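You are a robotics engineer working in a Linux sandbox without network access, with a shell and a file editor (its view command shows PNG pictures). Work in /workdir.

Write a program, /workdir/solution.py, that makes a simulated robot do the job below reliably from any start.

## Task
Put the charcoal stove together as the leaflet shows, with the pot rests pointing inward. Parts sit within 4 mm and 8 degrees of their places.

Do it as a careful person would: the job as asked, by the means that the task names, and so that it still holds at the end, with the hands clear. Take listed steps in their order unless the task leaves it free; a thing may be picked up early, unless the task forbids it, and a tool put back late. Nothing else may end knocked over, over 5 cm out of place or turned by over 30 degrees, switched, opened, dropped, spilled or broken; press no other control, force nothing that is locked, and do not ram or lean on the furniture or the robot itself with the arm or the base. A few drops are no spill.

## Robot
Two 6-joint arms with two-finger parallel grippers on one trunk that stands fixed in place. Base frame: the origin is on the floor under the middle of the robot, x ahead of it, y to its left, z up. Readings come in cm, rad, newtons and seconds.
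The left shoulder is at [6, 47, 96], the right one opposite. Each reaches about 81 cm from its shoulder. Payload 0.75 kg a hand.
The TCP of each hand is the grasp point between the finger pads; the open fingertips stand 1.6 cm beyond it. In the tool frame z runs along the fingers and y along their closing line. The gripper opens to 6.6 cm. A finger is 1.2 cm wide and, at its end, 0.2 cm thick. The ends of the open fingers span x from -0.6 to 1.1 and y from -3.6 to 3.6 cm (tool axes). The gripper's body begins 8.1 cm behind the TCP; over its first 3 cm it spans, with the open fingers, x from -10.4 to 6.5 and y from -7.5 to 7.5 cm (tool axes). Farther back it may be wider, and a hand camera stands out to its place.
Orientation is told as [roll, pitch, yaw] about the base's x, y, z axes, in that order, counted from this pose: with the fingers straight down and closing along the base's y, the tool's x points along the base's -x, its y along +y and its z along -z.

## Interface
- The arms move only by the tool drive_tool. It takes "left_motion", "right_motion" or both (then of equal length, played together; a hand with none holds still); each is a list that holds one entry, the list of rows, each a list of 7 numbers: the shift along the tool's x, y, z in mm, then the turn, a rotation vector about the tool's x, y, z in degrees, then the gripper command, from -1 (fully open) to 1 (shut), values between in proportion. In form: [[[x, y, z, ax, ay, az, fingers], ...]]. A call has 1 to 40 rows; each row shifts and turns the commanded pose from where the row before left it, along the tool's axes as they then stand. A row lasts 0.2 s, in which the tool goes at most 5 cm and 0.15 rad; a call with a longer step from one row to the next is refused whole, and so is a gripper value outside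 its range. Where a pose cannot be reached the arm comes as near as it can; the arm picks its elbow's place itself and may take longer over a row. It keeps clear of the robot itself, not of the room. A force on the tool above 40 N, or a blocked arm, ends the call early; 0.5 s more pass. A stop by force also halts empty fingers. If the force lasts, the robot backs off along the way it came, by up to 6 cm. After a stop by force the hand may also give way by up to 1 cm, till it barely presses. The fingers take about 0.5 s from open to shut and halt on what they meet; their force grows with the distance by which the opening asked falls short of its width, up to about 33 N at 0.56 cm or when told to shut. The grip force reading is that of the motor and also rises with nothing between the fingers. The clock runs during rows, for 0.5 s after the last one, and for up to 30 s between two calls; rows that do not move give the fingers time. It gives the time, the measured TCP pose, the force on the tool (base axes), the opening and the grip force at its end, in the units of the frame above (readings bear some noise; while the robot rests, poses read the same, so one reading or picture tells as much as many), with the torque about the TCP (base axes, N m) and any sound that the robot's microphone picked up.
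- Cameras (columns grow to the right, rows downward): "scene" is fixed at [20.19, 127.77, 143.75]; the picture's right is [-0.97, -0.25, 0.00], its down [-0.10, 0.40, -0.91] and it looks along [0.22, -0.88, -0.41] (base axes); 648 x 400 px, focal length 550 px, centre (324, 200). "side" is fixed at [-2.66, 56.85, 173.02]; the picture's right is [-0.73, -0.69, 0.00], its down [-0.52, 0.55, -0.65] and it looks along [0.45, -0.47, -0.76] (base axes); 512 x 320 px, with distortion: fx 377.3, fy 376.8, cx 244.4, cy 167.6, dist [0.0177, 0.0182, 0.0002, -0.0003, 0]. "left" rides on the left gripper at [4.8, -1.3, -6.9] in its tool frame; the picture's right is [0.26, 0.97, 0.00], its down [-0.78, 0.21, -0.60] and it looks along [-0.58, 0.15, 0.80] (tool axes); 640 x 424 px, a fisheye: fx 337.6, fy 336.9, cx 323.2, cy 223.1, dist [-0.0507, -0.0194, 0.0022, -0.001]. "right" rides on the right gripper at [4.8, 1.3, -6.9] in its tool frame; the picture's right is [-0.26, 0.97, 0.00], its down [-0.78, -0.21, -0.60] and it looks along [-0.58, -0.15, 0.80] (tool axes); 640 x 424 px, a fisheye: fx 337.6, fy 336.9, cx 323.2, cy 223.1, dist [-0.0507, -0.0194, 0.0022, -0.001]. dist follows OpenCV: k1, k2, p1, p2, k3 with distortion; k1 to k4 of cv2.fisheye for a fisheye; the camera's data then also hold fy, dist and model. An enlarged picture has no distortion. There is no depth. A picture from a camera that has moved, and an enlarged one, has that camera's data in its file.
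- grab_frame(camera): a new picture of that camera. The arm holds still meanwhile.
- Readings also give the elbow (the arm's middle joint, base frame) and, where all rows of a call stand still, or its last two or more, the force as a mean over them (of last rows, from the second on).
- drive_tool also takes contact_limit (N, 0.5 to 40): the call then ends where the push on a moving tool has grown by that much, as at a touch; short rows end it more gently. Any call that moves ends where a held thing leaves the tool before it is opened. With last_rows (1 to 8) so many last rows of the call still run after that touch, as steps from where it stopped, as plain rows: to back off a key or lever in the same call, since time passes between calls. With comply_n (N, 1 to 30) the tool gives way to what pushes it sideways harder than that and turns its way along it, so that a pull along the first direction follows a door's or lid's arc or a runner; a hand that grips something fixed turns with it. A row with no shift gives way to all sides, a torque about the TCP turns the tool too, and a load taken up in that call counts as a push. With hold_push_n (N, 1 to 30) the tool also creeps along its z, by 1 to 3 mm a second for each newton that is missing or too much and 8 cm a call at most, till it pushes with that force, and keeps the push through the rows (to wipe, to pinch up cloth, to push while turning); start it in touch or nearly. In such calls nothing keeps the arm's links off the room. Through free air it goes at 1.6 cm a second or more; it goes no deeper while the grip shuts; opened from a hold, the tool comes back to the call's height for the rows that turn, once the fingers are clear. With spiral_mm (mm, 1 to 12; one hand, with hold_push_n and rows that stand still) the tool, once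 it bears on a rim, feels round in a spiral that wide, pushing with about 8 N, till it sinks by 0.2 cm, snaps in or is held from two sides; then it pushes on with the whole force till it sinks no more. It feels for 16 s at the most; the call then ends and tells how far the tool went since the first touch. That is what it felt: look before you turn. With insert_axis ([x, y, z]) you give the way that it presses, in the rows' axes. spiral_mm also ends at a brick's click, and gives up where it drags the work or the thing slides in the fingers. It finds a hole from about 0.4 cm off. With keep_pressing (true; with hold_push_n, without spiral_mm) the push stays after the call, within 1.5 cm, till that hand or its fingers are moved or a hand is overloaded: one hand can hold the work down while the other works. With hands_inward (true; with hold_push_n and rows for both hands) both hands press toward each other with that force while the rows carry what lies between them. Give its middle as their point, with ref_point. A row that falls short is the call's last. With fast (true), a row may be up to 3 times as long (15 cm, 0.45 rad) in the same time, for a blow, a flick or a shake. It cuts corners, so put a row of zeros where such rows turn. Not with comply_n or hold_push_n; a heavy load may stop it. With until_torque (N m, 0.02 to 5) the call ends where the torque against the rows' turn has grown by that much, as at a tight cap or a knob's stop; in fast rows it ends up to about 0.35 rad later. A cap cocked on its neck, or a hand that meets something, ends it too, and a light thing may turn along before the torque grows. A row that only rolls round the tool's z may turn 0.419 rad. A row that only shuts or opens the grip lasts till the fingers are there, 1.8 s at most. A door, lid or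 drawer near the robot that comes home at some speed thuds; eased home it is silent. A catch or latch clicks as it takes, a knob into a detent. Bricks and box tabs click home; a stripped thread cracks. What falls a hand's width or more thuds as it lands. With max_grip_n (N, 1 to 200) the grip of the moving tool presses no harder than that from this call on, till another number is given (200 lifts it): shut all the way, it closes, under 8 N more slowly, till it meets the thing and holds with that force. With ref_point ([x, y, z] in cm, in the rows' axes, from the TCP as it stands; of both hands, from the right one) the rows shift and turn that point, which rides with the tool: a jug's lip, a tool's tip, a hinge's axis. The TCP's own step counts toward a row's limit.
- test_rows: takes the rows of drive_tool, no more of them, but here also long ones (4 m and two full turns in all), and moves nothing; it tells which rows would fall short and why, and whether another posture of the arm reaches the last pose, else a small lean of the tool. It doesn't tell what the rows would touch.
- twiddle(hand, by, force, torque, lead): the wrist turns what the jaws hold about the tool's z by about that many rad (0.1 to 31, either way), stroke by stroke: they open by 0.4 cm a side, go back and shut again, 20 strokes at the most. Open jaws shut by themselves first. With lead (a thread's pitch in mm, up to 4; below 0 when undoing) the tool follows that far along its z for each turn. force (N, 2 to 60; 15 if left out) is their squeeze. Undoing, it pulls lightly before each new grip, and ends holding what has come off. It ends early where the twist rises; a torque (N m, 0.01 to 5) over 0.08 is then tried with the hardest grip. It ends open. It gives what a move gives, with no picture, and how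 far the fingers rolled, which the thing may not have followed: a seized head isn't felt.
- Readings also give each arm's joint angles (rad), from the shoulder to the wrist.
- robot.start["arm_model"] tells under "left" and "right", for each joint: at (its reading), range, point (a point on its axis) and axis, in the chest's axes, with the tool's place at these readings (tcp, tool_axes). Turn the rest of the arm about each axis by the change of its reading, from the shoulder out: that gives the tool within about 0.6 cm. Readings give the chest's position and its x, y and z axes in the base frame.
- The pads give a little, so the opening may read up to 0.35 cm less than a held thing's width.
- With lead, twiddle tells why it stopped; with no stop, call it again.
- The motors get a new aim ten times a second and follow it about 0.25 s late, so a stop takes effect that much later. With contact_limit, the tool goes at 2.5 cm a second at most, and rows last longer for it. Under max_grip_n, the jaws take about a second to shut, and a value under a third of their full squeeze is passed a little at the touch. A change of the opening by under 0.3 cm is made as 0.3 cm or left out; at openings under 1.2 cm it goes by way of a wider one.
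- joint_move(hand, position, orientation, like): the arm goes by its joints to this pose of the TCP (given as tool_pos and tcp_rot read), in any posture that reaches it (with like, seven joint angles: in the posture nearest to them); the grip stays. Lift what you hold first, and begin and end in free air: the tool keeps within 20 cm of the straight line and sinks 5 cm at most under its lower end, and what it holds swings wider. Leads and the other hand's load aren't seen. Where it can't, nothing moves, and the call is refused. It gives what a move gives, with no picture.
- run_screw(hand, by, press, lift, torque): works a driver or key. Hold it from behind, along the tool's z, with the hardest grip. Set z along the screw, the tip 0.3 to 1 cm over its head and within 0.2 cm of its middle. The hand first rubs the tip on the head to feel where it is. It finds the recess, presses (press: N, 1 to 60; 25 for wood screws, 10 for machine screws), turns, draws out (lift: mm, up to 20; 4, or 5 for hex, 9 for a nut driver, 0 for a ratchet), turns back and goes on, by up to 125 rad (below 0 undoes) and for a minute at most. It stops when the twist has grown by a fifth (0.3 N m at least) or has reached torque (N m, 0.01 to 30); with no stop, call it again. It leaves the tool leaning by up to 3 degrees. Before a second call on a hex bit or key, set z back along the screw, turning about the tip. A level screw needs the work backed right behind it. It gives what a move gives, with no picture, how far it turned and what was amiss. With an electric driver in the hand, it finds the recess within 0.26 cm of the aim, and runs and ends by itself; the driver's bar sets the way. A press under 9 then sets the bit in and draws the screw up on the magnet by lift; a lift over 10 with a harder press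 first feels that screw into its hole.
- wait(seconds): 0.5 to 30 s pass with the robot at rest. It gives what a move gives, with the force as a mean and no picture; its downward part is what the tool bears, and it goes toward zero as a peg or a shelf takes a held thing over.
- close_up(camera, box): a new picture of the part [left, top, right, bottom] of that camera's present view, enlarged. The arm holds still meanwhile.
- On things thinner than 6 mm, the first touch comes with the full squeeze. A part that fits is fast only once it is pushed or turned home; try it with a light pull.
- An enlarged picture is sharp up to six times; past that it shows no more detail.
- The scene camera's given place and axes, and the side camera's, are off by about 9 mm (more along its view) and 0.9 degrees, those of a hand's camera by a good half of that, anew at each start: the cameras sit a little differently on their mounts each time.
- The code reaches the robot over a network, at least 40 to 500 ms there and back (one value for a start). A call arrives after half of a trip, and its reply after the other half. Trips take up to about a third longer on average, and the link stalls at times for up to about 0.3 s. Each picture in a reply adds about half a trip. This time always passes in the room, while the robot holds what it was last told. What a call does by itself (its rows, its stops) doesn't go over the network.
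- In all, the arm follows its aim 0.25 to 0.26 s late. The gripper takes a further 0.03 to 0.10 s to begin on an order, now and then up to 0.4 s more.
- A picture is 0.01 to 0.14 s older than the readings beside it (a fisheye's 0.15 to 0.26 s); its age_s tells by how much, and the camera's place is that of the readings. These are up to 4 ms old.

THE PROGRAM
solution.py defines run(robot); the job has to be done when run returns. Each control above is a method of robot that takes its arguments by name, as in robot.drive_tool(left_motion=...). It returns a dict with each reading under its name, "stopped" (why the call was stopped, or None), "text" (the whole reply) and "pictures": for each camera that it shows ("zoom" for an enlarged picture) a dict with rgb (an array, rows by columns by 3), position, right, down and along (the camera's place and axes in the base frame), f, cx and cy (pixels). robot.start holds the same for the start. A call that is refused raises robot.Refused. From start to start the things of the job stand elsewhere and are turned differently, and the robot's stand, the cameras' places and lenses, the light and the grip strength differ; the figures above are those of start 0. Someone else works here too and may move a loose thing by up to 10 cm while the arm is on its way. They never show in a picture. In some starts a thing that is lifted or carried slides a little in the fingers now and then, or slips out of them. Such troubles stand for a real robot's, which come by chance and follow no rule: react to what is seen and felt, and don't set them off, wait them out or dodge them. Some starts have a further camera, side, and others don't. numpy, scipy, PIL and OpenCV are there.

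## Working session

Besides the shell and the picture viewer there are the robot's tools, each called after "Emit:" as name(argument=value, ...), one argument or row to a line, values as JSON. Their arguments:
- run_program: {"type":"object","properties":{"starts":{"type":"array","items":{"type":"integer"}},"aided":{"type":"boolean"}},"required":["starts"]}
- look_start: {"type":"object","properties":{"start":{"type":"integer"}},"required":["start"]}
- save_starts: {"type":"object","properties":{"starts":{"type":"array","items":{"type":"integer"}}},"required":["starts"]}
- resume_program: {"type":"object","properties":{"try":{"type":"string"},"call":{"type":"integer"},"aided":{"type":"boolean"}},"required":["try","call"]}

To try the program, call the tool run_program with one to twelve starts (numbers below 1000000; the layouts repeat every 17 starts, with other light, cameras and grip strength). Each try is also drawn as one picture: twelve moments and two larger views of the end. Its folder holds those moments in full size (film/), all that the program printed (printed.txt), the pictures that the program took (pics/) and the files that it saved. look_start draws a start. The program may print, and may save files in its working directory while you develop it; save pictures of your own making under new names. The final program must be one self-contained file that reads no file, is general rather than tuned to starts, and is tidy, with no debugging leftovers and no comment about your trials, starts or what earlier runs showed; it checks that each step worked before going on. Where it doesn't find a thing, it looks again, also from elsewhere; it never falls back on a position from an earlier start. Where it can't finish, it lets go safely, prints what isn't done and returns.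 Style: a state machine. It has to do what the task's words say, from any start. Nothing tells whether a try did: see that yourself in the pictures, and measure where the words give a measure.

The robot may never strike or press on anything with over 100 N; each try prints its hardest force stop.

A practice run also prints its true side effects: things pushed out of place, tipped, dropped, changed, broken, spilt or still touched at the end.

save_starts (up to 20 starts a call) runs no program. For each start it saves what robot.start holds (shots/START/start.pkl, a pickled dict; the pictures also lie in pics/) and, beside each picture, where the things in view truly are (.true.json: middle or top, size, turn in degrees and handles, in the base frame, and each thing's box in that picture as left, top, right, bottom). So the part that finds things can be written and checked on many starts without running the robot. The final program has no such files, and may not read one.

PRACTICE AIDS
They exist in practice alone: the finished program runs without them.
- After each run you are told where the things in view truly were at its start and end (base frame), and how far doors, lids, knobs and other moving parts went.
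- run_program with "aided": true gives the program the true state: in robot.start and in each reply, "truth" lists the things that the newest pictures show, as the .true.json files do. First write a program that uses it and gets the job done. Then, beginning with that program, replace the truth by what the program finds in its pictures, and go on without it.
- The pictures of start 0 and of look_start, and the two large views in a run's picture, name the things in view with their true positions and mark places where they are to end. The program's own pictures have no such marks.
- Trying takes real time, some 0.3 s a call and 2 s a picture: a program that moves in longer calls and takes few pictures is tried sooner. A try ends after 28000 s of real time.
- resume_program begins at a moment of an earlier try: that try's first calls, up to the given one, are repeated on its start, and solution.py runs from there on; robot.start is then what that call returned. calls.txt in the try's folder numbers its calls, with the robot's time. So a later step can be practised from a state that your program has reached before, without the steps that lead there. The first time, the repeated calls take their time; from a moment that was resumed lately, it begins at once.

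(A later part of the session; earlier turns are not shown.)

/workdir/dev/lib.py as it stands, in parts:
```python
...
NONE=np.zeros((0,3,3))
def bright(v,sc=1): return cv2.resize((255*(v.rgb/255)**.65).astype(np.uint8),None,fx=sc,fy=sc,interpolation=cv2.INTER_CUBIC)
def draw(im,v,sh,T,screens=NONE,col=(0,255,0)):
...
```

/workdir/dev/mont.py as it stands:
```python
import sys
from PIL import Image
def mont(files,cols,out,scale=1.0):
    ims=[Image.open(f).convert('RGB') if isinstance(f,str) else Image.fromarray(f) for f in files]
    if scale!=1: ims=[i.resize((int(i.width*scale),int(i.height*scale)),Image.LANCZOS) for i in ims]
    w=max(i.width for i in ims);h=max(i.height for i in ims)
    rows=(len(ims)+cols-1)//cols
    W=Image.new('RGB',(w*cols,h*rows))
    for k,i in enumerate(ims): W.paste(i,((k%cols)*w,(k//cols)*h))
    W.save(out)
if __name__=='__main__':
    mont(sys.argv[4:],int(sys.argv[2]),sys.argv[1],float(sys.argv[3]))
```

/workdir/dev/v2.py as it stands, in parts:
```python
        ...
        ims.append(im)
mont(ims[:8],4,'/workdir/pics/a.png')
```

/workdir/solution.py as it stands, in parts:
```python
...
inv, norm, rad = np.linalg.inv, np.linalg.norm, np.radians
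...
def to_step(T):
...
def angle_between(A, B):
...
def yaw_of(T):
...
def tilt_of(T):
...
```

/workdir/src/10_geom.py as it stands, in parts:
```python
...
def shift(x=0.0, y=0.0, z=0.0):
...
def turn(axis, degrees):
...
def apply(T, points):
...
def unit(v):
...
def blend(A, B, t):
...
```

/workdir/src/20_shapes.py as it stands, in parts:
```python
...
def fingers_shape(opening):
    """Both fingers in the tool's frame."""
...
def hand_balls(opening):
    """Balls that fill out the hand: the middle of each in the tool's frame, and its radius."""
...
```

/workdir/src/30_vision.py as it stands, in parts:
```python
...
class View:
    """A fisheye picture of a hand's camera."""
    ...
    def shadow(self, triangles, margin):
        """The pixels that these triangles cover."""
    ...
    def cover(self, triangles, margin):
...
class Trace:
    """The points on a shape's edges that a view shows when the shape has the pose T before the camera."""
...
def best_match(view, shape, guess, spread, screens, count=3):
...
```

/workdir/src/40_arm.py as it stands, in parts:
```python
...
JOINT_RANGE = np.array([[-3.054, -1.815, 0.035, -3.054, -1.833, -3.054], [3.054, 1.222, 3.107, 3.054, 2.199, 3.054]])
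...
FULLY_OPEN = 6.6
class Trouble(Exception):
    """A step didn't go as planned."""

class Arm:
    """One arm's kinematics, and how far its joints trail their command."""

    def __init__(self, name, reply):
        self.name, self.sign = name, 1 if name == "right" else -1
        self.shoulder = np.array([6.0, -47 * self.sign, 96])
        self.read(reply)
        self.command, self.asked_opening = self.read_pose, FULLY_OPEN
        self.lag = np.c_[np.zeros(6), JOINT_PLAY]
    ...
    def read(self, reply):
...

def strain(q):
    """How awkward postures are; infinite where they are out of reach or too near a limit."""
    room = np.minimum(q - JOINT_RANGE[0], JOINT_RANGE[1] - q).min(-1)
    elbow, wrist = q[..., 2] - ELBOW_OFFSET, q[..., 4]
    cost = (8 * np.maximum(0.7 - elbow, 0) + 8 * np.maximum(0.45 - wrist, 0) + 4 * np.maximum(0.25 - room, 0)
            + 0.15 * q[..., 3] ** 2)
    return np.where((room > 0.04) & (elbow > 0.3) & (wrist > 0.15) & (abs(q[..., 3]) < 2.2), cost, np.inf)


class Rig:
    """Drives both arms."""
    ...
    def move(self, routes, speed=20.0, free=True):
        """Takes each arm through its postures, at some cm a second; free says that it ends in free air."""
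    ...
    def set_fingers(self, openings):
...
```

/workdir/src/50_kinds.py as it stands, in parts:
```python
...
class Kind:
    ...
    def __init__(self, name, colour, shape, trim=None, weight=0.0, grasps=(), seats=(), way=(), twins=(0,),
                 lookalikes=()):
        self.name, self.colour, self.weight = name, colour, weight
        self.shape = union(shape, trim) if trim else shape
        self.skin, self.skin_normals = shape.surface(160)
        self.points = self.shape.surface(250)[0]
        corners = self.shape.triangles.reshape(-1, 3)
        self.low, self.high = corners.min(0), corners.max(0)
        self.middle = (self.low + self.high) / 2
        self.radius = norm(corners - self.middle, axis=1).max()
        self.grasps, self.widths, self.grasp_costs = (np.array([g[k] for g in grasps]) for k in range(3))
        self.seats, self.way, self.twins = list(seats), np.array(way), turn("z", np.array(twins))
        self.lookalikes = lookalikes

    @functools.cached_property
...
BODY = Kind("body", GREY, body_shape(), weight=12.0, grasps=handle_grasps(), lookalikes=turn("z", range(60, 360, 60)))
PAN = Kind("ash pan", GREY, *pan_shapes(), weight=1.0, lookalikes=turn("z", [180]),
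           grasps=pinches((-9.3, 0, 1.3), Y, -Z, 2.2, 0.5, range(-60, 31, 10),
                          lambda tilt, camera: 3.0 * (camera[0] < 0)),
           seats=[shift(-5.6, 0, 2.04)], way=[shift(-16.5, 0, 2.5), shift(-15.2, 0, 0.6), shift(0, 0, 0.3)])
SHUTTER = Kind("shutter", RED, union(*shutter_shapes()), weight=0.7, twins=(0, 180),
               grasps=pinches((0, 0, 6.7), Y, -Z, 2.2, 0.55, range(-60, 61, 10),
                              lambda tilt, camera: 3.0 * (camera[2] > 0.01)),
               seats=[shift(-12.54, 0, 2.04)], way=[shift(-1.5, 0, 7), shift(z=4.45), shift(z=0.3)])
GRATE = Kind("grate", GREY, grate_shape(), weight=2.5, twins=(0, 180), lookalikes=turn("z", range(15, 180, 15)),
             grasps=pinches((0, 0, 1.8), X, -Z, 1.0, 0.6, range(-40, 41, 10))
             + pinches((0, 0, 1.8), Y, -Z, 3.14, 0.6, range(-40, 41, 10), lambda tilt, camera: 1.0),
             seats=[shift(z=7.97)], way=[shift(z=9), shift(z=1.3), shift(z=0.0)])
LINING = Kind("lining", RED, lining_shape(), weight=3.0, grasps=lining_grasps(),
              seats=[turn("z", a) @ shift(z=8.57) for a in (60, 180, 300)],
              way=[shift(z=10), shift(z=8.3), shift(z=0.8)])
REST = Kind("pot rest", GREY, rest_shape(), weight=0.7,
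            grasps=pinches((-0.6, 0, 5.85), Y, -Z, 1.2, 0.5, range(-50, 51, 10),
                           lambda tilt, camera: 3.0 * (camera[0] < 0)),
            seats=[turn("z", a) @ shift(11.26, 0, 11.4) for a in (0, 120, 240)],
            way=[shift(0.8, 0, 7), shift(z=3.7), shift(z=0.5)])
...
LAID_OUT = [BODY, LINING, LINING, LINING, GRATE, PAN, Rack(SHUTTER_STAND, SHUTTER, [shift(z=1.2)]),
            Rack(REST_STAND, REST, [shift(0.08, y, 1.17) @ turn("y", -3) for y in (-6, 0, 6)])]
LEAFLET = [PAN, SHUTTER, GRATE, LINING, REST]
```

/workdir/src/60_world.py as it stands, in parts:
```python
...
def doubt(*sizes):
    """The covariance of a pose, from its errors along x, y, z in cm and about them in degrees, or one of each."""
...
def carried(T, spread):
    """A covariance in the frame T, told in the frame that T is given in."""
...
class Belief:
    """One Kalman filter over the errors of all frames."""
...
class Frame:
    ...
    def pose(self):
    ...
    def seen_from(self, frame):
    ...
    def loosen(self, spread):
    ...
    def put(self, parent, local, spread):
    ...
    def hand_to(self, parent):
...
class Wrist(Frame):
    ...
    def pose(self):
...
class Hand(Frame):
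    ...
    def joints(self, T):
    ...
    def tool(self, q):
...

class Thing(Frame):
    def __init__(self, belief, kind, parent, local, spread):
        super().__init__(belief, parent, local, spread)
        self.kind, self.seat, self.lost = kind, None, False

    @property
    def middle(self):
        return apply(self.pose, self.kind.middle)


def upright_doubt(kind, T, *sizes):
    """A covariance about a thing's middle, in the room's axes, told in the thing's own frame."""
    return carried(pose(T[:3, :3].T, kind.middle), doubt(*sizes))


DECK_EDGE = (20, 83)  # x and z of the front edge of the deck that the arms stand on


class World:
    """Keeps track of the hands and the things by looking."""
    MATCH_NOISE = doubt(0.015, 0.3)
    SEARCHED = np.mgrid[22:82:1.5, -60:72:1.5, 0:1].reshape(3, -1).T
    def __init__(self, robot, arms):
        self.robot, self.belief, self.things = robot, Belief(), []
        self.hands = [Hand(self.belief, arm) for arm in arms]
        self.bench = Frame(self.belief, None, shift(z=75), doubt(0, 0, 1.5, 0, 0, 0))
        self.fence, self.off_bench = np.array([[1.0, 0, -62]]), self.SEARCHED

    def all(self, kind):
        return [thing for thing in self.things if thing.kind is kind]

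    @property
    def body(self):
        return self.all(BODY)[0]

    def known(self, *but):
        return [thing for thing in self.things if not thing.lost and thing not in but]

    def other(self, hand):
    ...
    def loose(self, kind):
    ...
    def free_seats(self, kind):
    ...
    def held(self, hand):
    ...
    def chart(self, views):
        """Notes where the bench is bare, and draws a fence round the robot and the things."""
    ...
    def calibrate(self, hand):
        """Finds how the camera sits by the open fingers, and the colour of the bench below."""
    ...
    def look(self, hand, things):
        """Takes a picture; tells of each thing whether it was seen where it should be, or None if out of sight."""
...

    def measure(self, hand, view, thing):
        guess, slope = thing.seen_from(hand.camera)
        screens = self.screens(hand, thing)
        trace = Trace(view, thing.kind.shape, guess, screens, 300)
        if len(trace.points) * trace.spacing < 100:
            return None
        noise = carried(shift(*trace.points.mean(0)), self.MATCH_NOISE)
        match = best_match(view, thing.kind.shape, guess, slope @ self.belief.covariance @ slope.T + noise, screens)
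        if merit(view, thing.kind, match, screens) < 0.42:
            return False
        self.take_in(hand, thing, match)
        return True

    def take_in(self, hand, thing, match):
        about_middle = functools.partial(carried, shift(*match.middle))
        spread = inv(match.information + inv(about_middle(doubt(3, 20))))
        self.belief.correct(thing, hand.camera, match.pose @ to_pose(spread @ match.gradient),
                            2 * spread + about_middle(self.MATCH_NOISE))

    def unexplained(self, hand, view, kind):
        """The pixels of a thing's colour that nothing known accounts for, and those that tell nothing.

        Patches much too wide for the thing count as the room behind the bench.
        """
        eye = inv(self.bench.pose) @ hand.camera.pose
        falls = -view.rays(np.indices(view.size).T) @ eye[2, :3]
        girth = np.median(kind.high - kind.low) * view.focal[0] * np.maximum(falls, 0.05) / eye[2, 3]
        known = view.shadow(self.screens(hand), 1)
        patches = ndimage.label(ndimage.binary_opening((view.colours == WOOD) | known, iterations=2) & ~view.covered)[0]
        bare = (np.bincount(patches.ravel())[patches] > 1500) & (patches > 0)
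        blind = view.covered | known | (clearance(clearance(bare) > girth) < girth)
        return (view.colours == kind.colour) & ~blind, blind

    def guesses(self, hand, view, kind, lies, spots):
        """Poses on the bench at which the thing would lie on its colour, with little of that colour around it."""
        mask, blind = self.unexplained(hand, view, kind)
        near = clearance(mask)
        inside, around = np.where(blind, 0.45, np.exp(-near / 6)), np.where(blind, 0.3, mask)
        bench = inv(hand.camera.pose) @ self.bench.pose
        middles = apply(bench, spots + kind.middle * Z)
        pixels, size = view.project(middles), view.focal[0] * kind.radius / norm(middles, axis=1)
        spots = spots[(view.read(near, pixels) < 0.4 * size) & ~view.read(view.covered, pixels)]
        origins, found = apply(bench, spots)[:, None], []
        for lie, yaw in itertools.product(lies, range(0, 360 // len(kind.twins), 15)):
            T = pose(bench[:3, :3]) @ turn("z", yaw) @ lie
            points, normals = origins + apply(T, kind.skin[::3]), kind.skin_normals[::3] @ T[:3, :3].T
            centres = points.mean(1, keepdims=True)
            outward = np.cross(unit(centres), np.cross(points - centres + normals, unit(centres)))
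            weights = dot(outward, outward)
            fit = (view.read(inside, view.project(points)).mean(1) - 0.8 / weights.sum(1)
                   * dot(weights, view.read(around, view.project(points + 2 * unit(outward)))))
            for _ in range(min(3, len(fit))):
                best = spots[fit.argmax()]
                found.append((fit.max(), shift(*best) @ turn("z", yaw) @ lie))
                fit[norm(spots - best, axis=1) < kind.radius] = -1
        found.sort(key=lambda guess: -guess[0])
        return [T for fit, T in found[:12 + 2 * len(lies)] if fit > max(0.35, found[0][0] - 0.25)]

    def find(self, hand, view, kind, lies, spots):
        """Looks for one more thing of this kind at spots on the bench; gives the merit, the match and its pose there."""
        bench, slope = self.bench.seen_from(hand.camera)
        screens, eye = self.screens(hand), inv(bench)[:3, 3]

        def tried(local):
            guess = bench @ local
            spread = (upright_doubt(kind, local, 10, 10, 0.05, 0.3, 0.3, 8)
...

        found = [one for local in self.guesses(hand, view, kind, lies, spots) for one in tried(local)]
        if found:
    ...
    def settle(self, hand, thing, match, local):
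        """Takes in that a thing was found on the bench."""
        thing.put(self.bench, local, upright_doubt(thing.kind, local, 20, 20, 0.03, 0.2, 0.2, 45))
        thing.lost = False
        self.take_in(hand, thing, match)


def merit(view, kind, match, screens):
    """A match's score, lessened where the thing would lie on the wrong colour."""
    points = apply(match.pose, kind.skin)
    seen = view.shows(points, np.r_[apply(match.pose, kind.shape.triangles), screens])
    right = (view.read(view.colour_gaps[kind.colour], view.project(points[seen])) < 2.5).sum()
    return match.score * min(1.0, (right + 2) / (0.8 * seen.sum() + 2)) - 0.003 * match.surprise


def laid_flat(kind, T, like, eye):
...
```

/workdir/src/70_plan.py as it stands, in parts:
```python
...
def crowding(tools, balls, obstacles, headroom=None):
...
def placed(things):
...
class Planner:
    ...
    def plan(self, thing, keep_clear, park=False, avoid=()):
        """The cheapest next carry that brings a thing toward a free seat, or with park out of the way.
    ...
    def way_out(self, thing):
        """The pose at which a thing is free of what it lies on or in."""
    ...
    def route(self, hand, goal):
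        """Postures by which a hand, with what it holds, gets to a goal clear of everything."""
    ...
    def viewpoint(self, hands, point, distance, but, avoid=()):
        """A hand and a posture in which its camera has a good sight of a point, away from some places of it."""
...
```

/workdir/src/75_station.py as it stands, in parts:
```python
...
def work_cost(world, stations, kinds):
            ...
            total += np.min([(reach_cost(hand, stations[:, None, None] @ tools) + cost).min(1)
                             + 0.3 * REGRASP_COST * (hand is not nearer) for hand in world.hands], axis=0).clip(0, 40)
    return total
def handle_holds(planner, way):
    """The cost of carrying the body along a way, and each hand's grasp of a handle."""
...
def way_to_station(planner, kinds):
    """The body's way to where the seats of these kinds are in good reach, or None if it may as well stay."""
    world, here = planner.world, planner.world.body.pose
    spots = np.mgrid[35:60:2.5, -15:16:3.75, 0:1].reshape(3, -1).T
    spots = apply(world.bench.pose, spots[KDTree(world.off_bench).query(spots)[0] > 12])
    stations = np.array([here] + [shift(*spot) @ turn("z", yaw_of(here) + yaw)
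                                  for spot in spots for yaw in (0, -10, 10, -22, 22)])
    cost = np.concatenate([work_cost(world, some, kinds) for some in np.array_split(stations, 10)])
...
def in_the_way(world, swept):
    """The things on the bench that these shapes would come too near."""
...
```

```bash
cd /workdir; python3 - <<'E'
p='src/75_station.py';s=open(p).read()
s=s.replace('0.3 * REGRASP_COST * (hand is not nearer)','3 * REGRASP_COST * (hand is not nearer)')
s=s.replace('np.mgrid[35:60:2.5, -15:16:3.75, 0:1]','np.mgrid[36:52:2, -8:9:2, 0:1]').replace('for yaw in (0, -10, 10, -22, 22)','for yaw in range(-63, 64, 9)')
open(p,'w').write(s)
p='src/60_world.py';s=open(p).read()
a=s.index('    def measure(self');b=s.index('    def take_in(')
s=s[:a]+'''    def measure(self, hand, view, thing):
        guess, slope = thing.seen_from(hand.camera)
        screens = self.screens(hand, thing)
        trace = Trace(view, thing.kind.shape, guess, screens, 300)
        if len(trace.points) * trace.spacing < 120:
            return None
        spread = slope @ self.belief.covariance @ slope.T + carried(shift(*trace.points.mean(0)), self.MATCH_NOISE)
        match = best_match(view, thing.kind.shape, guess, spread, screens)
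        worth = merit(view, thing.kind, match, screens)
        if worth < 0.65 or match.surprise > 15:
            moved = best_match(view, thing.kind.shape, guess, spread + thing.leeway(), screens, 5)
            better = merit(view, thing.kind, moved, screens)
            if better > max(worth + 0.07, 0.5):
                thing.loosen(thing.leeway())
                match, worth = moved, better
        if worth < 0.42:
            return False
        self.take_in(hand, thing, match)
        return True

'''+s[b:]
a=s.index('class Thing(');b=s.index('def upright_doubt')
s=s[:a]+'''class Thing(Frame):
    """It is lost until it has been found; seat tells which of its kind's seats it has been seen in."""

    def __init__(self, kind, parent):
        super().__init__(parent.belief, parent, shift(50), np.zeros((6, 6)))
        self.kind, self.seat, self.lost = kind, None, True

    @property
    def middle(self):
        return apply(self.pose, self.kind.middle)

    def leeway(self):
        """How it may have slid, in the fingers or where it lies."""
        if isinstance(self.parent, Hand):
            return carried(inv(self.local) @ shift(0.35, 0, 1), doubt(0.35, 0.08, 0.35, 2.5, 10, 2.5))
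        if self.parent.parent:
            return upright_doubt(self.kind, self.pose, 0.3, 4)
        return upright_doubt(self.kind, self.pose, 0.8, 0.8, 0.02, 0.2, 0.2, 6)


'''+s[b:]
s=s.replace('''        self.robot, self.belief, self.things = robot, Belief(), []
''','''        self.robot, self.belief = robot, Belief()
''').replace('''        self.fence, self.off_bench =''','''        self.things = [Thing(kind, self.bench) for kind in LAID_OUT]
        self.fence, self.off_bench =''')
s=s.replace('''        thing.lost = False
        self.take_in(hand, thing, match)
''','''        thing.lost = False
        self.take_in(hand, thing, match)

    def unpack(self, rack):
        """From here on a stand and the parts in it are things of their own."""
        kind, rack.kind = rack.kind, rack.kind.stand
        for place in kind.places:
            part = Thing(kind.part, rack)
            part.put(rack, place, upright_doubt(kind.part, place, 0.15, 3))
            part.lost = False
            self.things.append(part)
''')
s=s.replace('''return [thing for thing in self.things if not thing.lost and thing not in but]''','''return [thing for thing in self.things
                if not thing.lost and thing not in but and not (thing.parent is self.body and self.body.lost)]''')
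s=s.replace('''        return self.all(BODY)[0]''','''        return self.things[0]''')
open(p,'w').write(s)
p='src/50_kinds.py';s=open(p).read()
s=s.replace('''                 lookalikes=()):''','''                 lookalikes=(), tolerance=0.1):''').replace('self.lookalikes = lookalikes\n','self.lookalikes, self.tolerance = lookalikes, tolerance\n')
s=s.replace('weight=1.0, lookalikes','weight=1.0, tolerance=0.25, lookalikes').replace('weight=0.7, twins=(0, 180),','weight=0.7, tolerance=0.06, twins=(0, 180),').replace('weight=3.0, grasps','weight=3.0, tolerance=0.15, grasps')
open(p,'w').write(s)
E
cat > src/80_moves.py <<'E'


# ---------------------------------------------------------------- moves

def fingers_down(x, y, z, lean=0):
    return shift(x, y, z) @ turn("y", 180 - lean)


def off_course(T, wanted, points, direction):
    """How far points at the pose T are beside their wanted places, and how far short of them along a direction."""
    errors = apply(wanted, points) - apply(T, points)
    short = errors @ direction
    return norm(errors - short[:, None] * direction, axis=1).max(), short.mean()


class Worker:
    """The moves that the job is made of, each guided by the hands' cameras."""

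    def __init__(self, robot):
        self.rig = Rig(robot)
        self.world = World(robot, self.rig.arms)
        self.planner = Planner(self.world)

    def home(self, hand):
        return hand.arm.joints(fingers_down(21, -46 * hand.arm.sign, 109))

    def go_home(self, hand):
        if abs(self.home(hand) - hand.arm.q).max() > 0.1:
            self.travel(hand, self.home(hand))

    def travel(self, hand, q):
        self.rig.move({hand.arm: self.planner.route(hand, within_range(q))})

    def glide(self, targets, speed=6.0, free=True):
        """Takes hands to poses along straight lines."""
        routes = {}
        for hand, T in targets.items():
            q = hand.joints(np.array([blend(hand.pose, T, t) for t in np.linspace(0, 1, 9)]))
            routes[hand.arm] = within_range(np.unwrap(np.r_[[hand.arm.q], q[1:]], axis=0)[1:])
        self.rig.move(routes, speed, free)

    def keep_in_sight(self, hand, things):
        """Looks; a thing that should show and doesn't is lost. Tells of each whether it was in sight."""
        seen = self.world.look(hand, things)
        for thing, there in zip(things, seen):
            if there is False and thing.parent is not hand:
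                raise Missing(thing)
        return seen

    def aim(self, point, distance, hands=None, but=(), avoid=()):
        """Turns a free hand's camera on a point."""
        free = [hand for hand in self.world.hands if not self.world.held(hand)]
        hand, q = self.planner.viewpoint(hands or free, point, distance, but, avoid)
        if self.world.other(hand) in free:
            self.go_home(self.world.other(hand))
        self.travel(hand, q)
        if hand.arm.asked_opening < FULLY_OPEN:
            self.rig.set_fingers({hand.arm: FULLY_OPEN})
        return hand

    def inspect(self, thing, hands=None, looks=1):
        """Tells whether a thing is about where it is believed to be, from some places if need be."""
        eyes, seen = [], 0
        for _ in range(looks + 2):
            hand = self.aim(apply(thing.pose, thing.kind.focus), 16 + thing.kind.radius, hands, [thing], eyes)
            eyes.append(hand.camera.pose[:3, 3])
            if thing.parent is self.world.body:
                view = self.world.view(hand)
                if self.world.measure(hand, view, thing.parent) is False:
                    raise Missing(thing.parent)
                seen += bool(self.world.measure(hand, view, thing))
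            else:
                seen += bool(self.world.look(hand, [thing])[0])
            if seen == looks:
                return True
        return seen > 0

    def confirm(self, thing, point, lies):
        """Takes a close look at a point and makes sure of the thing there."""
        world, eyes = self.world, []
        spots = world.SEARCHED[norm((world.SEARCHED - point)[:, :2], axis=1) < 8]
        for _ in range(2):
            hand = self.aim(point, 19 + thing.kind.radius, but=[thing], avoid=eyes)
            eyes.append(hand.camera.pose[:3, 3])
            view = world.view(hand)
            worth, match, local = world.find(hand, view, thing, lies, spots)
            if worth > SURE:
                world.settle(hand, thing, match, local)
                return True
        thing.lost = True
        return False

    def search(self, thing):
        """Looks for a lost thing, first around where it was last."""
        world, eyes = self.world, []
        last = np.r_[thing.middle[:2], world.bench.local[2, 3] + 3]
        grid = [np.r_[x, y, last[2]] for x in (36, 56) for y in (-40, -15, 15, 42)]
        for point in [last, last] + sorted(grid, key=lambda point: norm(point - last)):
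            hand = self.aim(point, 32, avoid=eyes)
            eyes.append(hand.camera.pose[:3, 3])
            view = world.view(hand)
            for lies in (thing.kind.lies[:1], thing.kind.lies)[:1 + (thing.kind in LEAFLET)]:
                worth, _, local = world.find(hand, view, thing, lies, world.SEARCHED)
                if worth > 0.48 and self.confirm(thing, apply(world.bench.pose @ local, thing.kind.middle), lies):
                    return True
        return False

    def reach_for(self, hand, thing, grasp, width):
        """Brings the open fingers round a thing."""
        obstacles, tips = placed(self.world.known()), np.array([[0.35, 1, 1.6], [0.35, -1, 1.6]])
        opening = min((width + play for play in (2.4, 1.7, LEAST_PLAY)), key=lambda opening: crowding(
            thing.pose @ grasp, hand_balls(round(opening, 1)), obstacles, self.world.headroom) - 0.1 * opening)
        self.rig.set_fingers({hand.arm: opening})
        self.travel(hand, hand.joints(thing.pose @ grasp @ STAND_OFF))
        self.keep_in_sight(hand, [thing])
        for back, tries, tolerance in ((2.4, 3, 0.25), (0, 5, 0.14)):
            for _ in range(tries):
                self.glide({hand: thing.pose @ grasp @ shift(z=-back)})
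                self.keep_in_sight(hand, [thing])
                beside, short = off_course(hand.pose, thing.pose @ grasp @ shift(z=-back), tips, hand.pose[:3, 2])
                if beside < tolerance and abs(short) < 0.2 + back / 3:
                    break
            if max(beside, abs(short) - back / 3) > 0.5:
                raise Trouble("the fingers don't get round the " + thing.kind.name)

    def grip(self, hands, width):
        self.rig.set_fingers({hand.arm: 0 for hand in hands})
        if not all(-0.55 < hand.arm.opening - width < 0.5 for hand in hands):
            raise Trouble("the grip has missed")

    def lead(self, hand, thing, T, **how):
        """Takes a held thing to a pose."""
        self.glide({hand: T @ inv(thing.local)}, **how)

    def watch(self, hand, thing, base, helper):
        """Sees how a held thing lies in the fingers, and where it is before the body."""
        thing.loosen(0.003 * thing.leeway())
        things = [thing] + [base] * isinstance(base, Thing)
        seen = self.keep_in_sight(hand, things)
        if helper:
            self.world.look(helper, things[::-1])
        return seen[-1]

    def insert(self, hand, thing, base, way):
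        """Lines a held thing up before its place and feeds it in; tells whether it got there without jamming."""
        kind, (_, entry, end), helper = thing.kind, way, None
        travel = apply(end, kind.middle) - apply(entry, kind.middle)
        depth = apply(entry, kind.points) @ unit(travel)
        front = kind.points[depth > depth.max() - 1]

        def go(T, free):
            self.lead(hand, thing, base.pose @ T, speed=4, free=free)
            return self.watch(hand, thing, base, helper)

        def errors(T):
            return off_course(inv(base.pose) @ thing.pose, T, front, unit(travel))

        if not go(shift(*-0.6 * unit(travel)) @ entry, True) and isinstance(base, Thing):
            helper = self.aim(apply(base.pose @ entry, front.mean(0)), 26, but=[thing])
        for _ in range(8):
            go(entry, True)
            beside, short = errors(entry)
            if beside < (kind.tolerance if isinstance(base, Thing) else 1) and abs(short) < 0.35:
                break
        for done in np.linspace(min(1.3 / norm(travel), 1), 1, int(np.ceil(norm(travel) / 2.2 + 0.3))):
            for _ in range(3):
                go(blend(entry, end, done), False)
                beside, short = errors(blend(entry, end, done))
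                if short < (0.6 if done < 1 else 0.25) and beside < 0.2 + 2 * kind.tolerance:
                    break
            if short > 0.6:
                return False
        return True

    def let_go(self, hands):
        """Opens the fingers a little and draws them off."""
        self.rig.set_fingers({hand.arm: hand.arm.opening + LEAST_PLAY for hand in hands})
        for hand in hands:
            hand.arm.load = 0.0
        self.glide({hand: hand.pose @ STAND_OFF for hand in hands})
E
python3 - <<'E'
p='/workdir/src/40_arm.py';s=open(p).read()
s=s.replace('''class Arm:''','''class Missing(Trouble):
    def __init__(self, thing):
        super().__init__("the %s isn't where it was" % thing.kind.name)
        self.thing = thing


class Arm:''',1).replace('''def strain(q):''','''def within_range(q):
    return np.clip(q, JOINT_RANGE[0] + (0.02, 0.05, 0.38, 0.02, 0.02, 0.02), JOINT_RANGE[1] - 0.02)


def strain(q):''')
open(p,'w').write(s)
p='/workdir/src/60_world.py';s=open(p).read()
s=s.replace('def unexplained(self, hand, view, kind):','def unexplained(self, hand, view, kind, screens):').replace('view.shadow(self.screens(hand), 1)','view.shadow(screens, 1)')
s=s.replace('def guesses(self, hand, view, kind, lies, spots):','def guesses(self, hand, view, kind, screens, lies, spots):').replace('self.unexplained(hand, view, kind)','self.unexplained(hand, view, kind, screens)')
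s=s.replace('def find(self, hand, view, kind, lies, spots):','def find(self, hand, view, thing, lies, spots):').replace('Looks for one more thing of this kind at','Looks for a thing at')
s=s.replace('screens, eye = self.screens(hand), inv(bench)[:3, 3]','kind, screens, eye = thing.kind, self.screens(hand, thing), inv(bench)[:3, 3]').replace('self.guesses(hand, view, kind, lies, spots)','self.guesses(hand, view, kind, screens, lies, spots)')
s=s.replace('DECK_EDGE = (20','SURE = 0.58  # the merit from which a find counts\nDECK_EDGE = (20')
open(p,'w').write(s)
p='/workdir/src/50_kinds.py';s=open(p).read()
s=s.replace('''        self.lookalikes, self.tolerance = lookalikes, tolerance
''','''        self.lookalikes, self.tolerance = lookalikes, tolerance
        self.focus = self.grasps[:, :3, 3].mean(0) if self.seats else self.middle
''')
open(p,'w').write(s)
E
```

```text
(no output)
```

```bash
cd /workdir; cat > src/90_job.py <<'E'


# ---------------------------------------------------------------- the job

class Job(Worker):
    """A state machine: each state is a method that gives the next one, or None at the end."""
    SURVEY = [(21, 40, 110, 0), (24, 14, 110, 8), (41, 30, 108, 0), (44, 46, 108, 0)]
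    MOST_STEPS, MOST_TROUBLES = 200, 24

    def __init__(self, robot):
        super().__init__(robot)
        self.plan, self.body_way, self.trouble = None, None, None
        self.troubles, self.failed_grasps, self.body_placed, self.reviewed = 0, [], False, False

    def run(self):
        state = self.survey
        for _ in range(self.MOST_STEPS):
            try:
                state = state()
            except (Trouble, self.rig.robot.Refused) as trouble:
                print("Trouble:", trouble)
                self.trouble, self.troubles = trouble, self.troubles + 1
                state = self.recover if self.troubles < self.MOST_TROUBLES else None
            if state is None:
                break
        self.finish()

    def survey(self):
        """Looks over the bench with both hands, and then at each thing closely."""
        world, views = self.world, []
        for x, y, z, lean in self.SURVEY:
            self.rig.move({arm: arm.joints(fingers_down(x, -y * arm.sign, z, lean)) for arm in self.rig.arms})
            for hand in world.hands:
                if hand.wood is None:
                    world.calibrate(hand)
                view = world.view(hand)
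                views.append((hand, hand.arm.q, view))
                for thing in world.known():
                    world.measure(hand, view, thing)
                for thing in world.things:
                    if thing.lost:
                        worth, match, local = world.find(hand, view, thing, thing.kind.lies[:1], world.SEARCHED)
                        if worth > SURE + 0.04:
                            world.settle(hand, thing, match, local)
        self.rig.move({hand.arm: self.home(hand) for hand in world.hands})
        for thing in world.things:
            if thing.lost or not self.confirm(thing, thing.middle, thing.kind.lies[:1]):
                self.search(thing)
        for thing in world.known():
            if isinstance(thing.kind, Rack):
                world.unpack(thing)
        if world.body.lost:
            return None
        world.chart(views)
        return self.choose

    def choose(self):
        """Works out what comes next in the leaflet's order, and what has to make room for it first."""
        world = self.world
        kind = next((kind for kind in LEAFLET if world.free_seats(kind)), None)
        if kind is None:
            return None if self.reviewed else self.review
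        for thing in world.things:
            if thing.lost and thing.kind in (BODY, kind) and not self.search(thing):
                return None
        if not self.body_placed and self.body_way is None:
            self.body_way = way_to_station(self.planner, FROM_ABOVE)
            self.body_placed = self.body_way is None
        body_path = [] if self.body_placed else [(BODY, T) for T in self.body_way]
        mouth_path = [(part, world.body.pose @ part.seats[seat] @ T) for part in (PAN, SHUTTER)
                      for seat in world.free_seats(part) for T in part.way]
        blocking = [thing for thing in in_the_way(world, mouth_path or body_path)
                    if thing.kind in LEAFLET and thing.kind not in (PAN, SHUTTER)]
        if body_path and not mouth_path and not blocking:
            return self.move_body
        plans = [self.planner.plan(thing, mouth_path + body_path, bool(blocking), self.failed_grasps)
                 for thing in blocking or world.loose(kind)]
        self.plan = min(filter(None, plans), key=lambda plan: plan.cost, default=None)
        return self.plan and self.pick

    def pick(self):
        """Takes the planned thing up."""
        thing, hand = self.plan.thing, self.plan.hand
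        self.go_home(self.world.other(hand))
        self.reach_for(hand, thing, self.plan.grasp, self.plan.width)
        free = self.planner.way_out(thing)
        self.grip([hand], self.plan.width)
        thing.hand_to(hand)
        thing.loosen(0.3 * thing.leeway())
        hand.arm.load = thing.kind.weight
        self.lead(hand, thing, free)
        if not self.world.look(hand, [thing])[0]:
            raise Trouble("the %s doesn't show in the fingers" % thing.kind.name)
        return self.put

    def put(self):
        """Carries the held thing to its seat, or to its place on the bench, and lets it go there."""
        thing, hand, way = self.plan.thing, self.plan.hand, self.plan.way
        base = self.world.bench if self.plan.seat is None else self.world.body
        self.travel(hand, hand.joints(base.pose @ way[0] @ inv(thing.local)))
        self.watch(hand, thing, base, None)
        for _ in range(4):
            if self.insert(hand, thing, base, way):
                break
        else:
            raise Trouble("the %s doesn't go in" % thing.kind.name)
        thing.hand_to(base)
        if self.plan.seat is None:
            thing.put(base, way[-1], upright_doubt(thing.kind, way[-1], 0.5, 0.5, 0.03, 0.2, 0.2, 4))
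        else:
            thing.put(base, nearest_seat(thing)[1], thing.leeway())
        self.let_go([hand])
        return self.check

    def check(self):
        """Makes sure that the thing lies where it was put."""
        thing = self.plan.thing
        if not self.inspect(thing, [self.plan.hand]):
            raise Missing(thing)
        thing.seat = seat_of(thing) if thing.parent is self.world.body else None
        return self.choose

    def move_body(self):
        """Carries the body by both handles to where the arms reach into it."""
        world, body, hands = self.world, self.world.body, self.world.hands
        holds = handle_holds(self.planner, self.body_way)[1]
        for hand in hands:
            self.go_home(hand)
        for hand in hands:
            self.reach_for(hand, body, holds[hand], BODY.widths[0])
        self.grip(hands, BODY.widths[0])
        start, station, hover = body.pose, self.body_way[-1], shift(z=0.9)
        holds = {hand: inv(start) @ hand.pose for hand in hands}
        self.body_way = None
        for T, share, free in ([(hover @ start, 0.5, True)] * 2
                               + [(hover @ blend(start, station, t), 0.5, True) for t in np.linspace(0.2, 1, 5)]
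                               + [(station, 0, False)]):
            for hand in hands:
                hand.arm.load = share * BODY.weight
            self.glide({hand: T @ holds[hand] for hand in hands}, 4, free)
            body.put(world.bench, shift(*T[:2, 3]) @ turn("z", yaw_of(T)), body.leeway())
        self.let_go(hands)
        if not self.inspect(body):
            raise Missing(body)
        self.body_placed = norm((body.pose - station)[:3, 3]) < 1.5 and angle_between(body.pose, station) < 6
        return self.choose

    def review(self):
        """Looks at every part once more."""
        self.reviewed = True
        return self.choose

    def recover(self):
        """Gets the hands free after a trouble and finds out what it has changed."""
        return None

    def finish(self):
        for hand in self.world.hands:
            self.go_home(hand)
        undone = [kind.name for kind in LEAFLET for _ in self.world.free_seats(kind)]
        print("Not fitted: " + ", ".join(undone) if undone else "The stove is put together.")


def run(robot):
    Job(robot).run()
E
cat >> src/50_kinds.py <<'E'
FROM_ABOVE = [GRATE, LINING, REST]
E
cat >> src/60_world.py <<'E'


def nearest_seat(thing):
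    """The seat that a thing in the body is nearest to, and the thing's pose in it."""
    kind = thing.kind
    return min(((seat, T @ twin) for seat, T in enumerate(kind.seats) for twin in kind.twins),
               key=lambda seat: norm(apply(seat[1] - thing.local, kind.points)))


def seat_of(thing):
    """The seat that a thing in the body sits well in, if any."""
    seat, T = nearest_seat(thing)
    return seat if norm(apply(T - thing.local, thing.kind.middle)) < 0.33 and angle_between(T, thing.local) < 6 else None
E
cat > dev/wrap.py <<'E'


# ================= dev wrapper
import os, time, pickle, threading, traceback
cv2.setNumThreads(1)
np.set_printoptions(precision=2, suppress=True, linewidth=200)
class Spy:
    def __init__(s, r, n=0): s.r, s.start, s.Refused, s.n, s.t, s.truth, s.last = r, r.start, r.Refused, n, 0, [], {}
    def __getattr__(s, name):
        def call(**k):
            rep = getattr(s.r, name)(**k); s.n += 1; s.t = rep.get('time', s.t)
            if name == 'grab_frame': s.truth = rep.pop('truth', []); s.pic = rep['pictures'][k['camera']]
            else: s.last = rep
            if rep['stopped'] or name == 'joint_move' or 'as far as' in rep['text']: LOG('!!', name, rep['text'][:300].replace('\n', ' | '))
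            for key in rep:
                if 'sound' in key or 'heard' in key: LOG('!! sound', rep[key])
            return rep
        return call
_log = open('log.txt', 'w'); _rec = open('views.pkl', 'wb'); _t0 = time.time()
def LOG(*a): print('%d %.0fs' % (SPY.n, SPY.t), *a, file=_log, flush=True)
def _st(T): s = to_step(T); return '[%.2f %.2f %.2f|%.1f %.1f %.1f]' % (*s[:3], *np.degrees(s[3:]))
def _mid(th, T): return _st(shift(*-th.kind.middle) @ T @ shift(*th.kind.middle))
def _patch(c, n):
    def deco(f):
        old = getattr(c, n); setattr(c, n, functools.wraps(old)(lambda *a, **k: f(old, *a, **k)))
    return deco
_merits = []; _merit = merit
def merit(*a): _merits.append(_merit(*a)); return _merits[-1]
_off = off_course
def off_course(*a): r = _off(*a); LOG('   off beside %.2f short %.2f' % r); return r
def _snap(W, h, tag): pickle.dump((SPY.n, tag, h.name, h.arm.opening, h.camera.local, h.pose, [(x.kind.name, isinstance(x.kind, Rack), x.seen_from(h.camera)[0]) for x in W.known()]), _rec); _rec.flush()
@_patch(World, 'view')
def _(old, W, h):
    v = old(W, h); pickle.dump((SPY.n, 'pic', {**SPY.pic, 'rgb': cv2.imencode('.jpg', v.rgb, [cv2.IMWRITE_JPEG_QUALITY, 96, cv2.IMWRITE_JPEG_SAMPLING_FACTOR, cv2.IMWRITE_JPEG_SAMPLING_FACTOR_444])[1]}, h.wood, SPY.truth), _rec); _snap(W, h, 'before'); return v
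@_patch(World, 'measure')
def _(old, W, h, v, x, *a):
    _merits.clear(); A = x.seen_from(h.camera)[0]; r = old(W, h, v, x, *a); _snap(W, h, 'after')
    if r is not None or x.kind is BODY or x.parent is h: LOG('   see', h.name[0], x.kind.name, r, np.array(_merits), _mid(x, inv(A) @ x.seen_from(h.camera)[0]), 'grip' + _st(shift(-.35, 0, -1) @ x.local @ JOB.plan.grasp @ shift(.35, 0, 1)) if x.parent is h else '')
    return r
@_patch(World, 'find')
def _(old, W, h, v, x, *a):
    r = old(W, h, v, x, *a)
    if r[0] > .4: LOG('   find', h.name[0], x.kind.name, '%.2f' % r[0], apply(r[2], x.kind.middle), round(yaw_of(r[2])), round(tilt_of(r[2])))
    return r
@_patch(World, 'settle')
def _(old, W, h, *a): old(W, h, *a); _snap(W, h, 'after')
@_patch(Rig, 'move')
def _(old, R, routes, *a, **k):
    old(R, routes, *a, **k)
    for arm, q in routes.items(): LOG('  move', arm.name[0], arm.read_pose[:3, 3].round(1), 'err', (arm.read_pose - arm.tool(np.atleast_2d(q)[-1]))[:3, 3], 'F', np.round(SPY.last[arm.name + '_ft_force']), 'w', arm.opening, 'q', arm.q.round(1))
@_patch(Rig, 'set_fingers')
def _(old, R, o, *a): old(R, o, *a); LOG('  fingers', [(a.name[0], round(float(v), 2), a.opening, SPY.last[a.name + '_gripper_force']) for a, v in o.items()])
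def _state(old, J):
    W = J.world; p = J.plan
    J.rig.robot = W.robot = None
    class P(pickle.Pickler):
        def persistent_id(s, o):
            if isinstance(o, Kind): return 'LAID_OUT[%d]' % LAID_OUT.index(o) if isinstance(o, Rack) else [n for n, k in globals().items() if k is o][0]
            if isinstance(o, type) and globals().get(o.__name__) is o: return o.__name__
            if isinstance(o, Exception): return 'None'
    with open('state_%d.pkl' % SPY.n, 'ab') as f: P(f).dump((old.__name__, J.__dict__))
    J.rig.robot = W.robot = SPY
    LOG('STATE', old.__name__, '(%.0f real %.0f cpu)' % (time.time() - _t0, time.process_time()), *((p.thing.kind.name, p.hand.name, 'seat', p.seat, 'cost %.1f' % p.cost, 'at', p.thing.middle.round(1), 'tilt %.0f' % (180 - tilt_of(p.thing.pose @ p.grasp)), p.grasp[:3, 3].round(1)) if old.__name__ == 'pick' else ()))
    if STOP and eval(STOP, globals(), dict(state=old.__name__, J=J, W=W, p=p)): return None
    r = old(J)
    if old.__name__ == 'check' and p.thing.parent is W.body: LOG('CHECK', p.thing.kind.name, p.thing.seat, _mid(p.thing, inv(nearest_seat(p.thing)[1]) @ p.thing.local))
    if old.__name__ in ('survey', 'move_body'): LOG('WORLD %.2f' % W.bench.pose[2, 3], *['%s(%.1f %.1f %.0f)' % (x.kind.name[:5], *x.middle[:2], yaw_of(x.pose)) for x in W.known()])
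    return r
for _n in 'survey choose pick put check move_body review recover'.split(): _patch(Job, _n)(_state)
def run(robot):
    global SPY, JOB
    dog = threading.Timer(LIMIT, lambda: (print('WATCHDOG', flush=True), os._exit(3))); dog.daemon = True; dog.start()
    SPY = Spy(robot, RESUME[1] if RESUME else 0); JOB = Job(SPY)
    if RESUME:
        class U(pickle.Unpickler):
            def persistent_load(s, i): return eval(i)
        name, d = U(open('/workdir/runs/%s/state_%d.pkl' % RESUME, 'rb')).load()
        JOB.__dict__.update(d); JOB.rig.robot = JOB.world.robot = SPY; Job.survey = getattr(Job, name)
    try: JOB.run()
    except Exception: traceback.print_exc(-4); LOG('CRASH', traceback.format_exc())
    LOG('END (%.0f real %.0f cpu)' % (time.time() - _t0, time.process_time())); dog.cancel()
E
cat > dev/build.sh <<'E'
#!/bin/bash
# usage: [LIMIT=s] [STOP=expr] [RESUME="('011_start0',55)"] dev/build.sh [final]
cd /workdir; cat src/*.py > solution.py
if [ "$1" != final ]; then cat dev/wrap.py $EXTRA >> solution.py; echo "LIMIT=${LIMIT:-2400}; STOP=\"${STOP}\"; RESUME=${RESUME:-None}" >> solution.py; fi
python3 -m py_compile solution.py && wc -l solution.py
E
chmod +x dev/build.sh; LIMIT=1500 dev/build.sh; df -h /workdir | tail -1
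```

```text
1891 solution.py
/dev/vda        252G  2.5G   79G   4% /
```

Emit:
run_program(
  starts=[1],
  aided=true,
)

```text
start 1: the program ran to its end; ended at 197 s after 84 calls; force stops 0; side effects: none; picture: runs/011_start1/film.png
truly, at the start (base frame, cm): ash pan middle [34.6, -10.7, 75.2], turned 177.0 degrees; air shutter middle [37.0, -35.0, 78.9], turned -90.0 degrees; cast grate middle [32.5, 16.6, 75.2], turned -100.0 degrees; clay lining middle [51.5, 22.4, 77.8], turned -96.0 degrees; clay lining middle [55.3, 42.3, 77.8], turned -18.0 degrees; clay lining middle [36.7, 50.2, 77.8], turned -50.0 degrees; pot rest middle [53.4, -24.0, 78.5], turned 0.0 degrees; pot rest middle [53.4, -30.0, 78.5], turned 0.0 degrees; pot rest middle [53.4, -36.0, 78.5], turned 0.0 degrees; stove body middle [53.5, 0.0, 81.3], turned -90.0 degrees
truly, at the end (base frame, cm): ash pan middle [34.6, -10.7, 75.2], turned 177.0 degrees; air shutter middle [37.0, -35.0, 78.9], turned -90.0 degrees; cast grate middle [32.5, 16.6, 75.2], turned -100.0 degrees; clay lining middle [51.5, 22.4, 77.8], turned -96.0 degrees; clay lining middle [55.3, 42.3, 77.8], turned -18.0 degrees; clay lining middle [36.7, 50.2, 77.8], turned -50.0 degrees; pot rest middle [53.4, -24.0, 78.5], turned 0.0 degrees; pot rest middle [53.4, -30.0, 78.5], turned 0.0 degrees; pot rest middle [53.4, -36.0, 78.5], turned 0.0 degrees
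Not fitted: ash pan, shutter, grate, lining, lining, lining, pot rest, pot rest, pot rest
```

```bash
cd /workdir; grep -v "see .* True" runs/011_start1/log.txt | cut -c1-220 | grep -v "  move"; tail -5 runs/011_start1/log.txt | cut -c1-200
```

```text
0 0s STATE survey (0 real 0 cpu)
3 4s    find r shutter's stand 0.83 [ 33.67 -35.25   4.3 ] -5 0
5 4s    find l lining 0.74 [37.46 48.21  3.81] -50 0
5 4s    find l lining 0.75 [54.84 43.16  3.81] -18 0
5 4s    find l grate 0.86 [32.49 17.25  1.2 ] 171 0
5 4s    find l ash pan 0.62 [48.5  -0.47  1.2 ] -96 0
5 4s    find l pot rests' stand 0.42 [45.7   1.29  3.79] 143 0
7 13s    see r lining False [0.04 0.04] [-0.00 -0.00 -0.00|0.0 -0.0 0.0] 
7 13s    see r grate False [0.01 0.02] [0.00 -0.00 -0.00|-0.0 -0.0 -0.0] 
7 13s    find r lining 0.50 [ 76.78 -38.48   3.81] 52 0
8 13s    find l body 0.63 [53.24  0.3   7.3 ] 0 0
8 13s    find l lining 0.74 [51.01 22.71  3.81] -96 0
8 13s    find l ash pan 0.72 [ 34.18 -10.54   1.2 ] -92 0
8 13s    find l pot rests' stand 0.61 [ 54.34 -30.07   3.79] 1 0
10 19s    see r body False [0.05 0.05] [0.00 -0.00 0.00|0.0 0.0 -0.0] 
13 23s    see r body False [0.16 0.17] [0.00 0.00 0.00|-0.0 0.0 0.0] 
48 106s    find l lining 0.79 [36.04 50.5   3.81] -50 0
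50 110s    find l lining 0.74 [54.71 42.78  3.81] -18 0
52 113s    find l lining 0.78 [50.92 22.79  3.81] -96 0
54 117s    find l grate 0.78 [31.94 17.18  1.2 ] 170 0
56 122s    find l ash pan 0.70 [ 34.3 -10.2   1.2] -93 0
59 132s    find r shutter's stand 0.82 [ 38.27 -35.74   4.3 ] -1 0
83 193s WORLD 74.01 linin(35.9 50.5 -50) linin(54.6 42.8 -18) linin(50.9 22.8 -95) grate(31.9 17.1 170) ash p(34.4 -10.6 -92) shutt(38.3 -35.9 -1) shutt(38.3 -35.9 -1)
84 197s END (163 real 19 cpu)
80 189s   move l [55.5 36.2 99.2] err [-0.24 -1.47 -0.63] F [-5.  2. -2.] w 6.6 q [0.2 0.5 1.  0.  1.6 1.3]
82 193s   move l [46.9 48.7 96.2] err [ 0.03 -0.3  -0.25] F [ 1. -0.  1.] w 6.6 q [-0.2  0.6  1.2  0.4  1.9  0.8]
83 193s WORLD 74.01 linin(35.9 50.5 -50) linin(54.6 42.8 -18) linin(50.9 22.8 -95) grate(31.9 17.1 170) ash p(34.4 -10.6 -92) shutt(38.3 -35.9 -1) shutt(38.3 -35.9 -1)
84 197s   move l [ 20.7  46.4 109.3] err [-0.3   0.45  0.33] F [1. 0. 2.] w 6.6 q [ 0.  -0.7  2.1  0.   1.8  0. ]
84 197s END (163 real 19 cpu)
```

```bash
cd /workdir/dev; cat >> lib.py <<'E'
def records(run):
    out={}
    with open(f'/workdir/runs/{run}/views.pkl','rb') as f:
        for _ in range(100000):
            try: r=pickle.load(f)
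            except Exception: break
            out.setdefault(r[0],{})[r[1]]=r[2:]
    return out
def kind_of(name,rack=False): return [k for k in [*LAID_OUT,*LEAFLET,SHUTTER_STAND,REST_STAND] if k.name==name and isinstance(k,Rack)==rack][0]
def view_of(rec):
    v=View(unpack(rec['pic'][0]),rec['pic'][1]);h,op,cam=rec['before'][:3]
    v.cover(apply(inv(cam),fingers_shape(round(op,1)).triangles),4);return v
def load_state(run,n):
    class U(pickle.Unpickler):
        def persistent_load(s,i): return eval(i)
    name,d=U(open(f'/workdir/runs/{run}/state_{n}.pkl','rb')).load();J=Job.__new__(Job);J.__dict__.update(d);return name,J
E
cat > show.py <<'E'
"""show.py run cols scale n[:x0,y0,x1,y1][b|c|r] ...   (b: before, c: colours, r: raw)"""
from lib import *
import re
run,cols,sc=sys.argv[1],int(sys.argv[2]),float(sys.argv[3]);R=records(run);ims=[]
for a in sys.argv[4:]:
    if '_' in a: R=records(a);continue
    n,crop,mode=re.match(r'(\d+)(?::([\d,]+))?(\w*)',a).groups();n=max(k for k in R if k<=int(n) and 'pic' in R[k]);rec=R[n];v=view_of(rec)
    h,op,cam,T,things=rec['before' if mode=='b' or 'after' not in rec else 'after'];im=bright(v,sc)
    if mode=='c': im=cv2.resize(np.array([[200,180,120],[90,90,255],[255,0,0]],np.uint8)[v.colours]*~v.covered[...,None],None,fx=sc,fy=sc)
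    elif mode!='r':
        tri=[apply(T,kind_of(k,r).shape.triangles) for k,r,T in things]
        for i,(k,r,T) in enumerate(things): draw(im,v,kind_of(k,r).shape,T,np.concatenate([NONE]+tri[:i]+tri[i+1:]),(0,255,0) if k=='body' else (0,255,255))
    if crop: x0,y0,x1,y1=(int(int(c)*sc) for c in crop.split(','));im=im[y0:y1,x0:x1].copy()
    cv2.putText(im,f'{n} {h[0]}',(4,16),0,.55,(255,255,0),1);ims.append(im)
mont(ims,cols,'/workdir/pics/a.png')
E
timeout 100 python3 show.py 011_start1 3 0.85 3 7 10 13 59 20; grep -n "move r" ../runs/011_start1/log.txt | head -8
```

```text
2:1 4s   move r [ 20.8 -40.1 110. ] err [-0.16 -0.12  0.02] F [2. 1. 2.] w 6.6 q [ 0.4 -0.6  2.   0.   1.8  0.4]
10:6 13s   move r [ 23.8 -13.5 109.6] err [-0.24  0.5  -0.45] F [-2. -3. -2.] w 6.6 q [ 1.2  0.   1.4 -0.1  1.6  1.1]
23:9 19s   move r [ 41.1 -30.3 108.2] err [ 0.07 -0.28  0.21] F [-2. -1. -0.] w 6.6 q [0.4 0.1 1.4 0.  1.7 0.4]
32:12 23s   move r [ 44.1 -46.1 107.7] err [ 0.1  -0.06 -0.31] F [4. 0. 1.] w 6.6 q [0.  0.1 1.4 0.  1.6 0. ]
39:15 27s   move r [ 20.8 -46.2 109. ] err [-0.19 -0.18  0.03] F [ 1. -0.  2.] w 6.6 q [ 0.1 -0.7  2.1 -0.   1.8  0.1]
41:16 32s   move r [ 39.8  -4.4 103. ] err [-0.71  0.77 -0.52] F [-3. -4. -1.] w 6.6 q [0.9 0.5 1.  0.  1.4 1. ]
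42:18 36s   move r [ 49.9 -11.9 104. ] err [ 0.12 -0.1  -0.22] F [1. 1. 2.] w 6.6 q [0.4 0.5 1.1 0.7 1.3 1.5]
43:20 38s   move r [ 50.  -11.   98.6] err [-0.    0.    0.23] F [ 1. -0.  1.] w 6.6 q [0.5 0.6 1.2 0.7 1.2 1.4]
```

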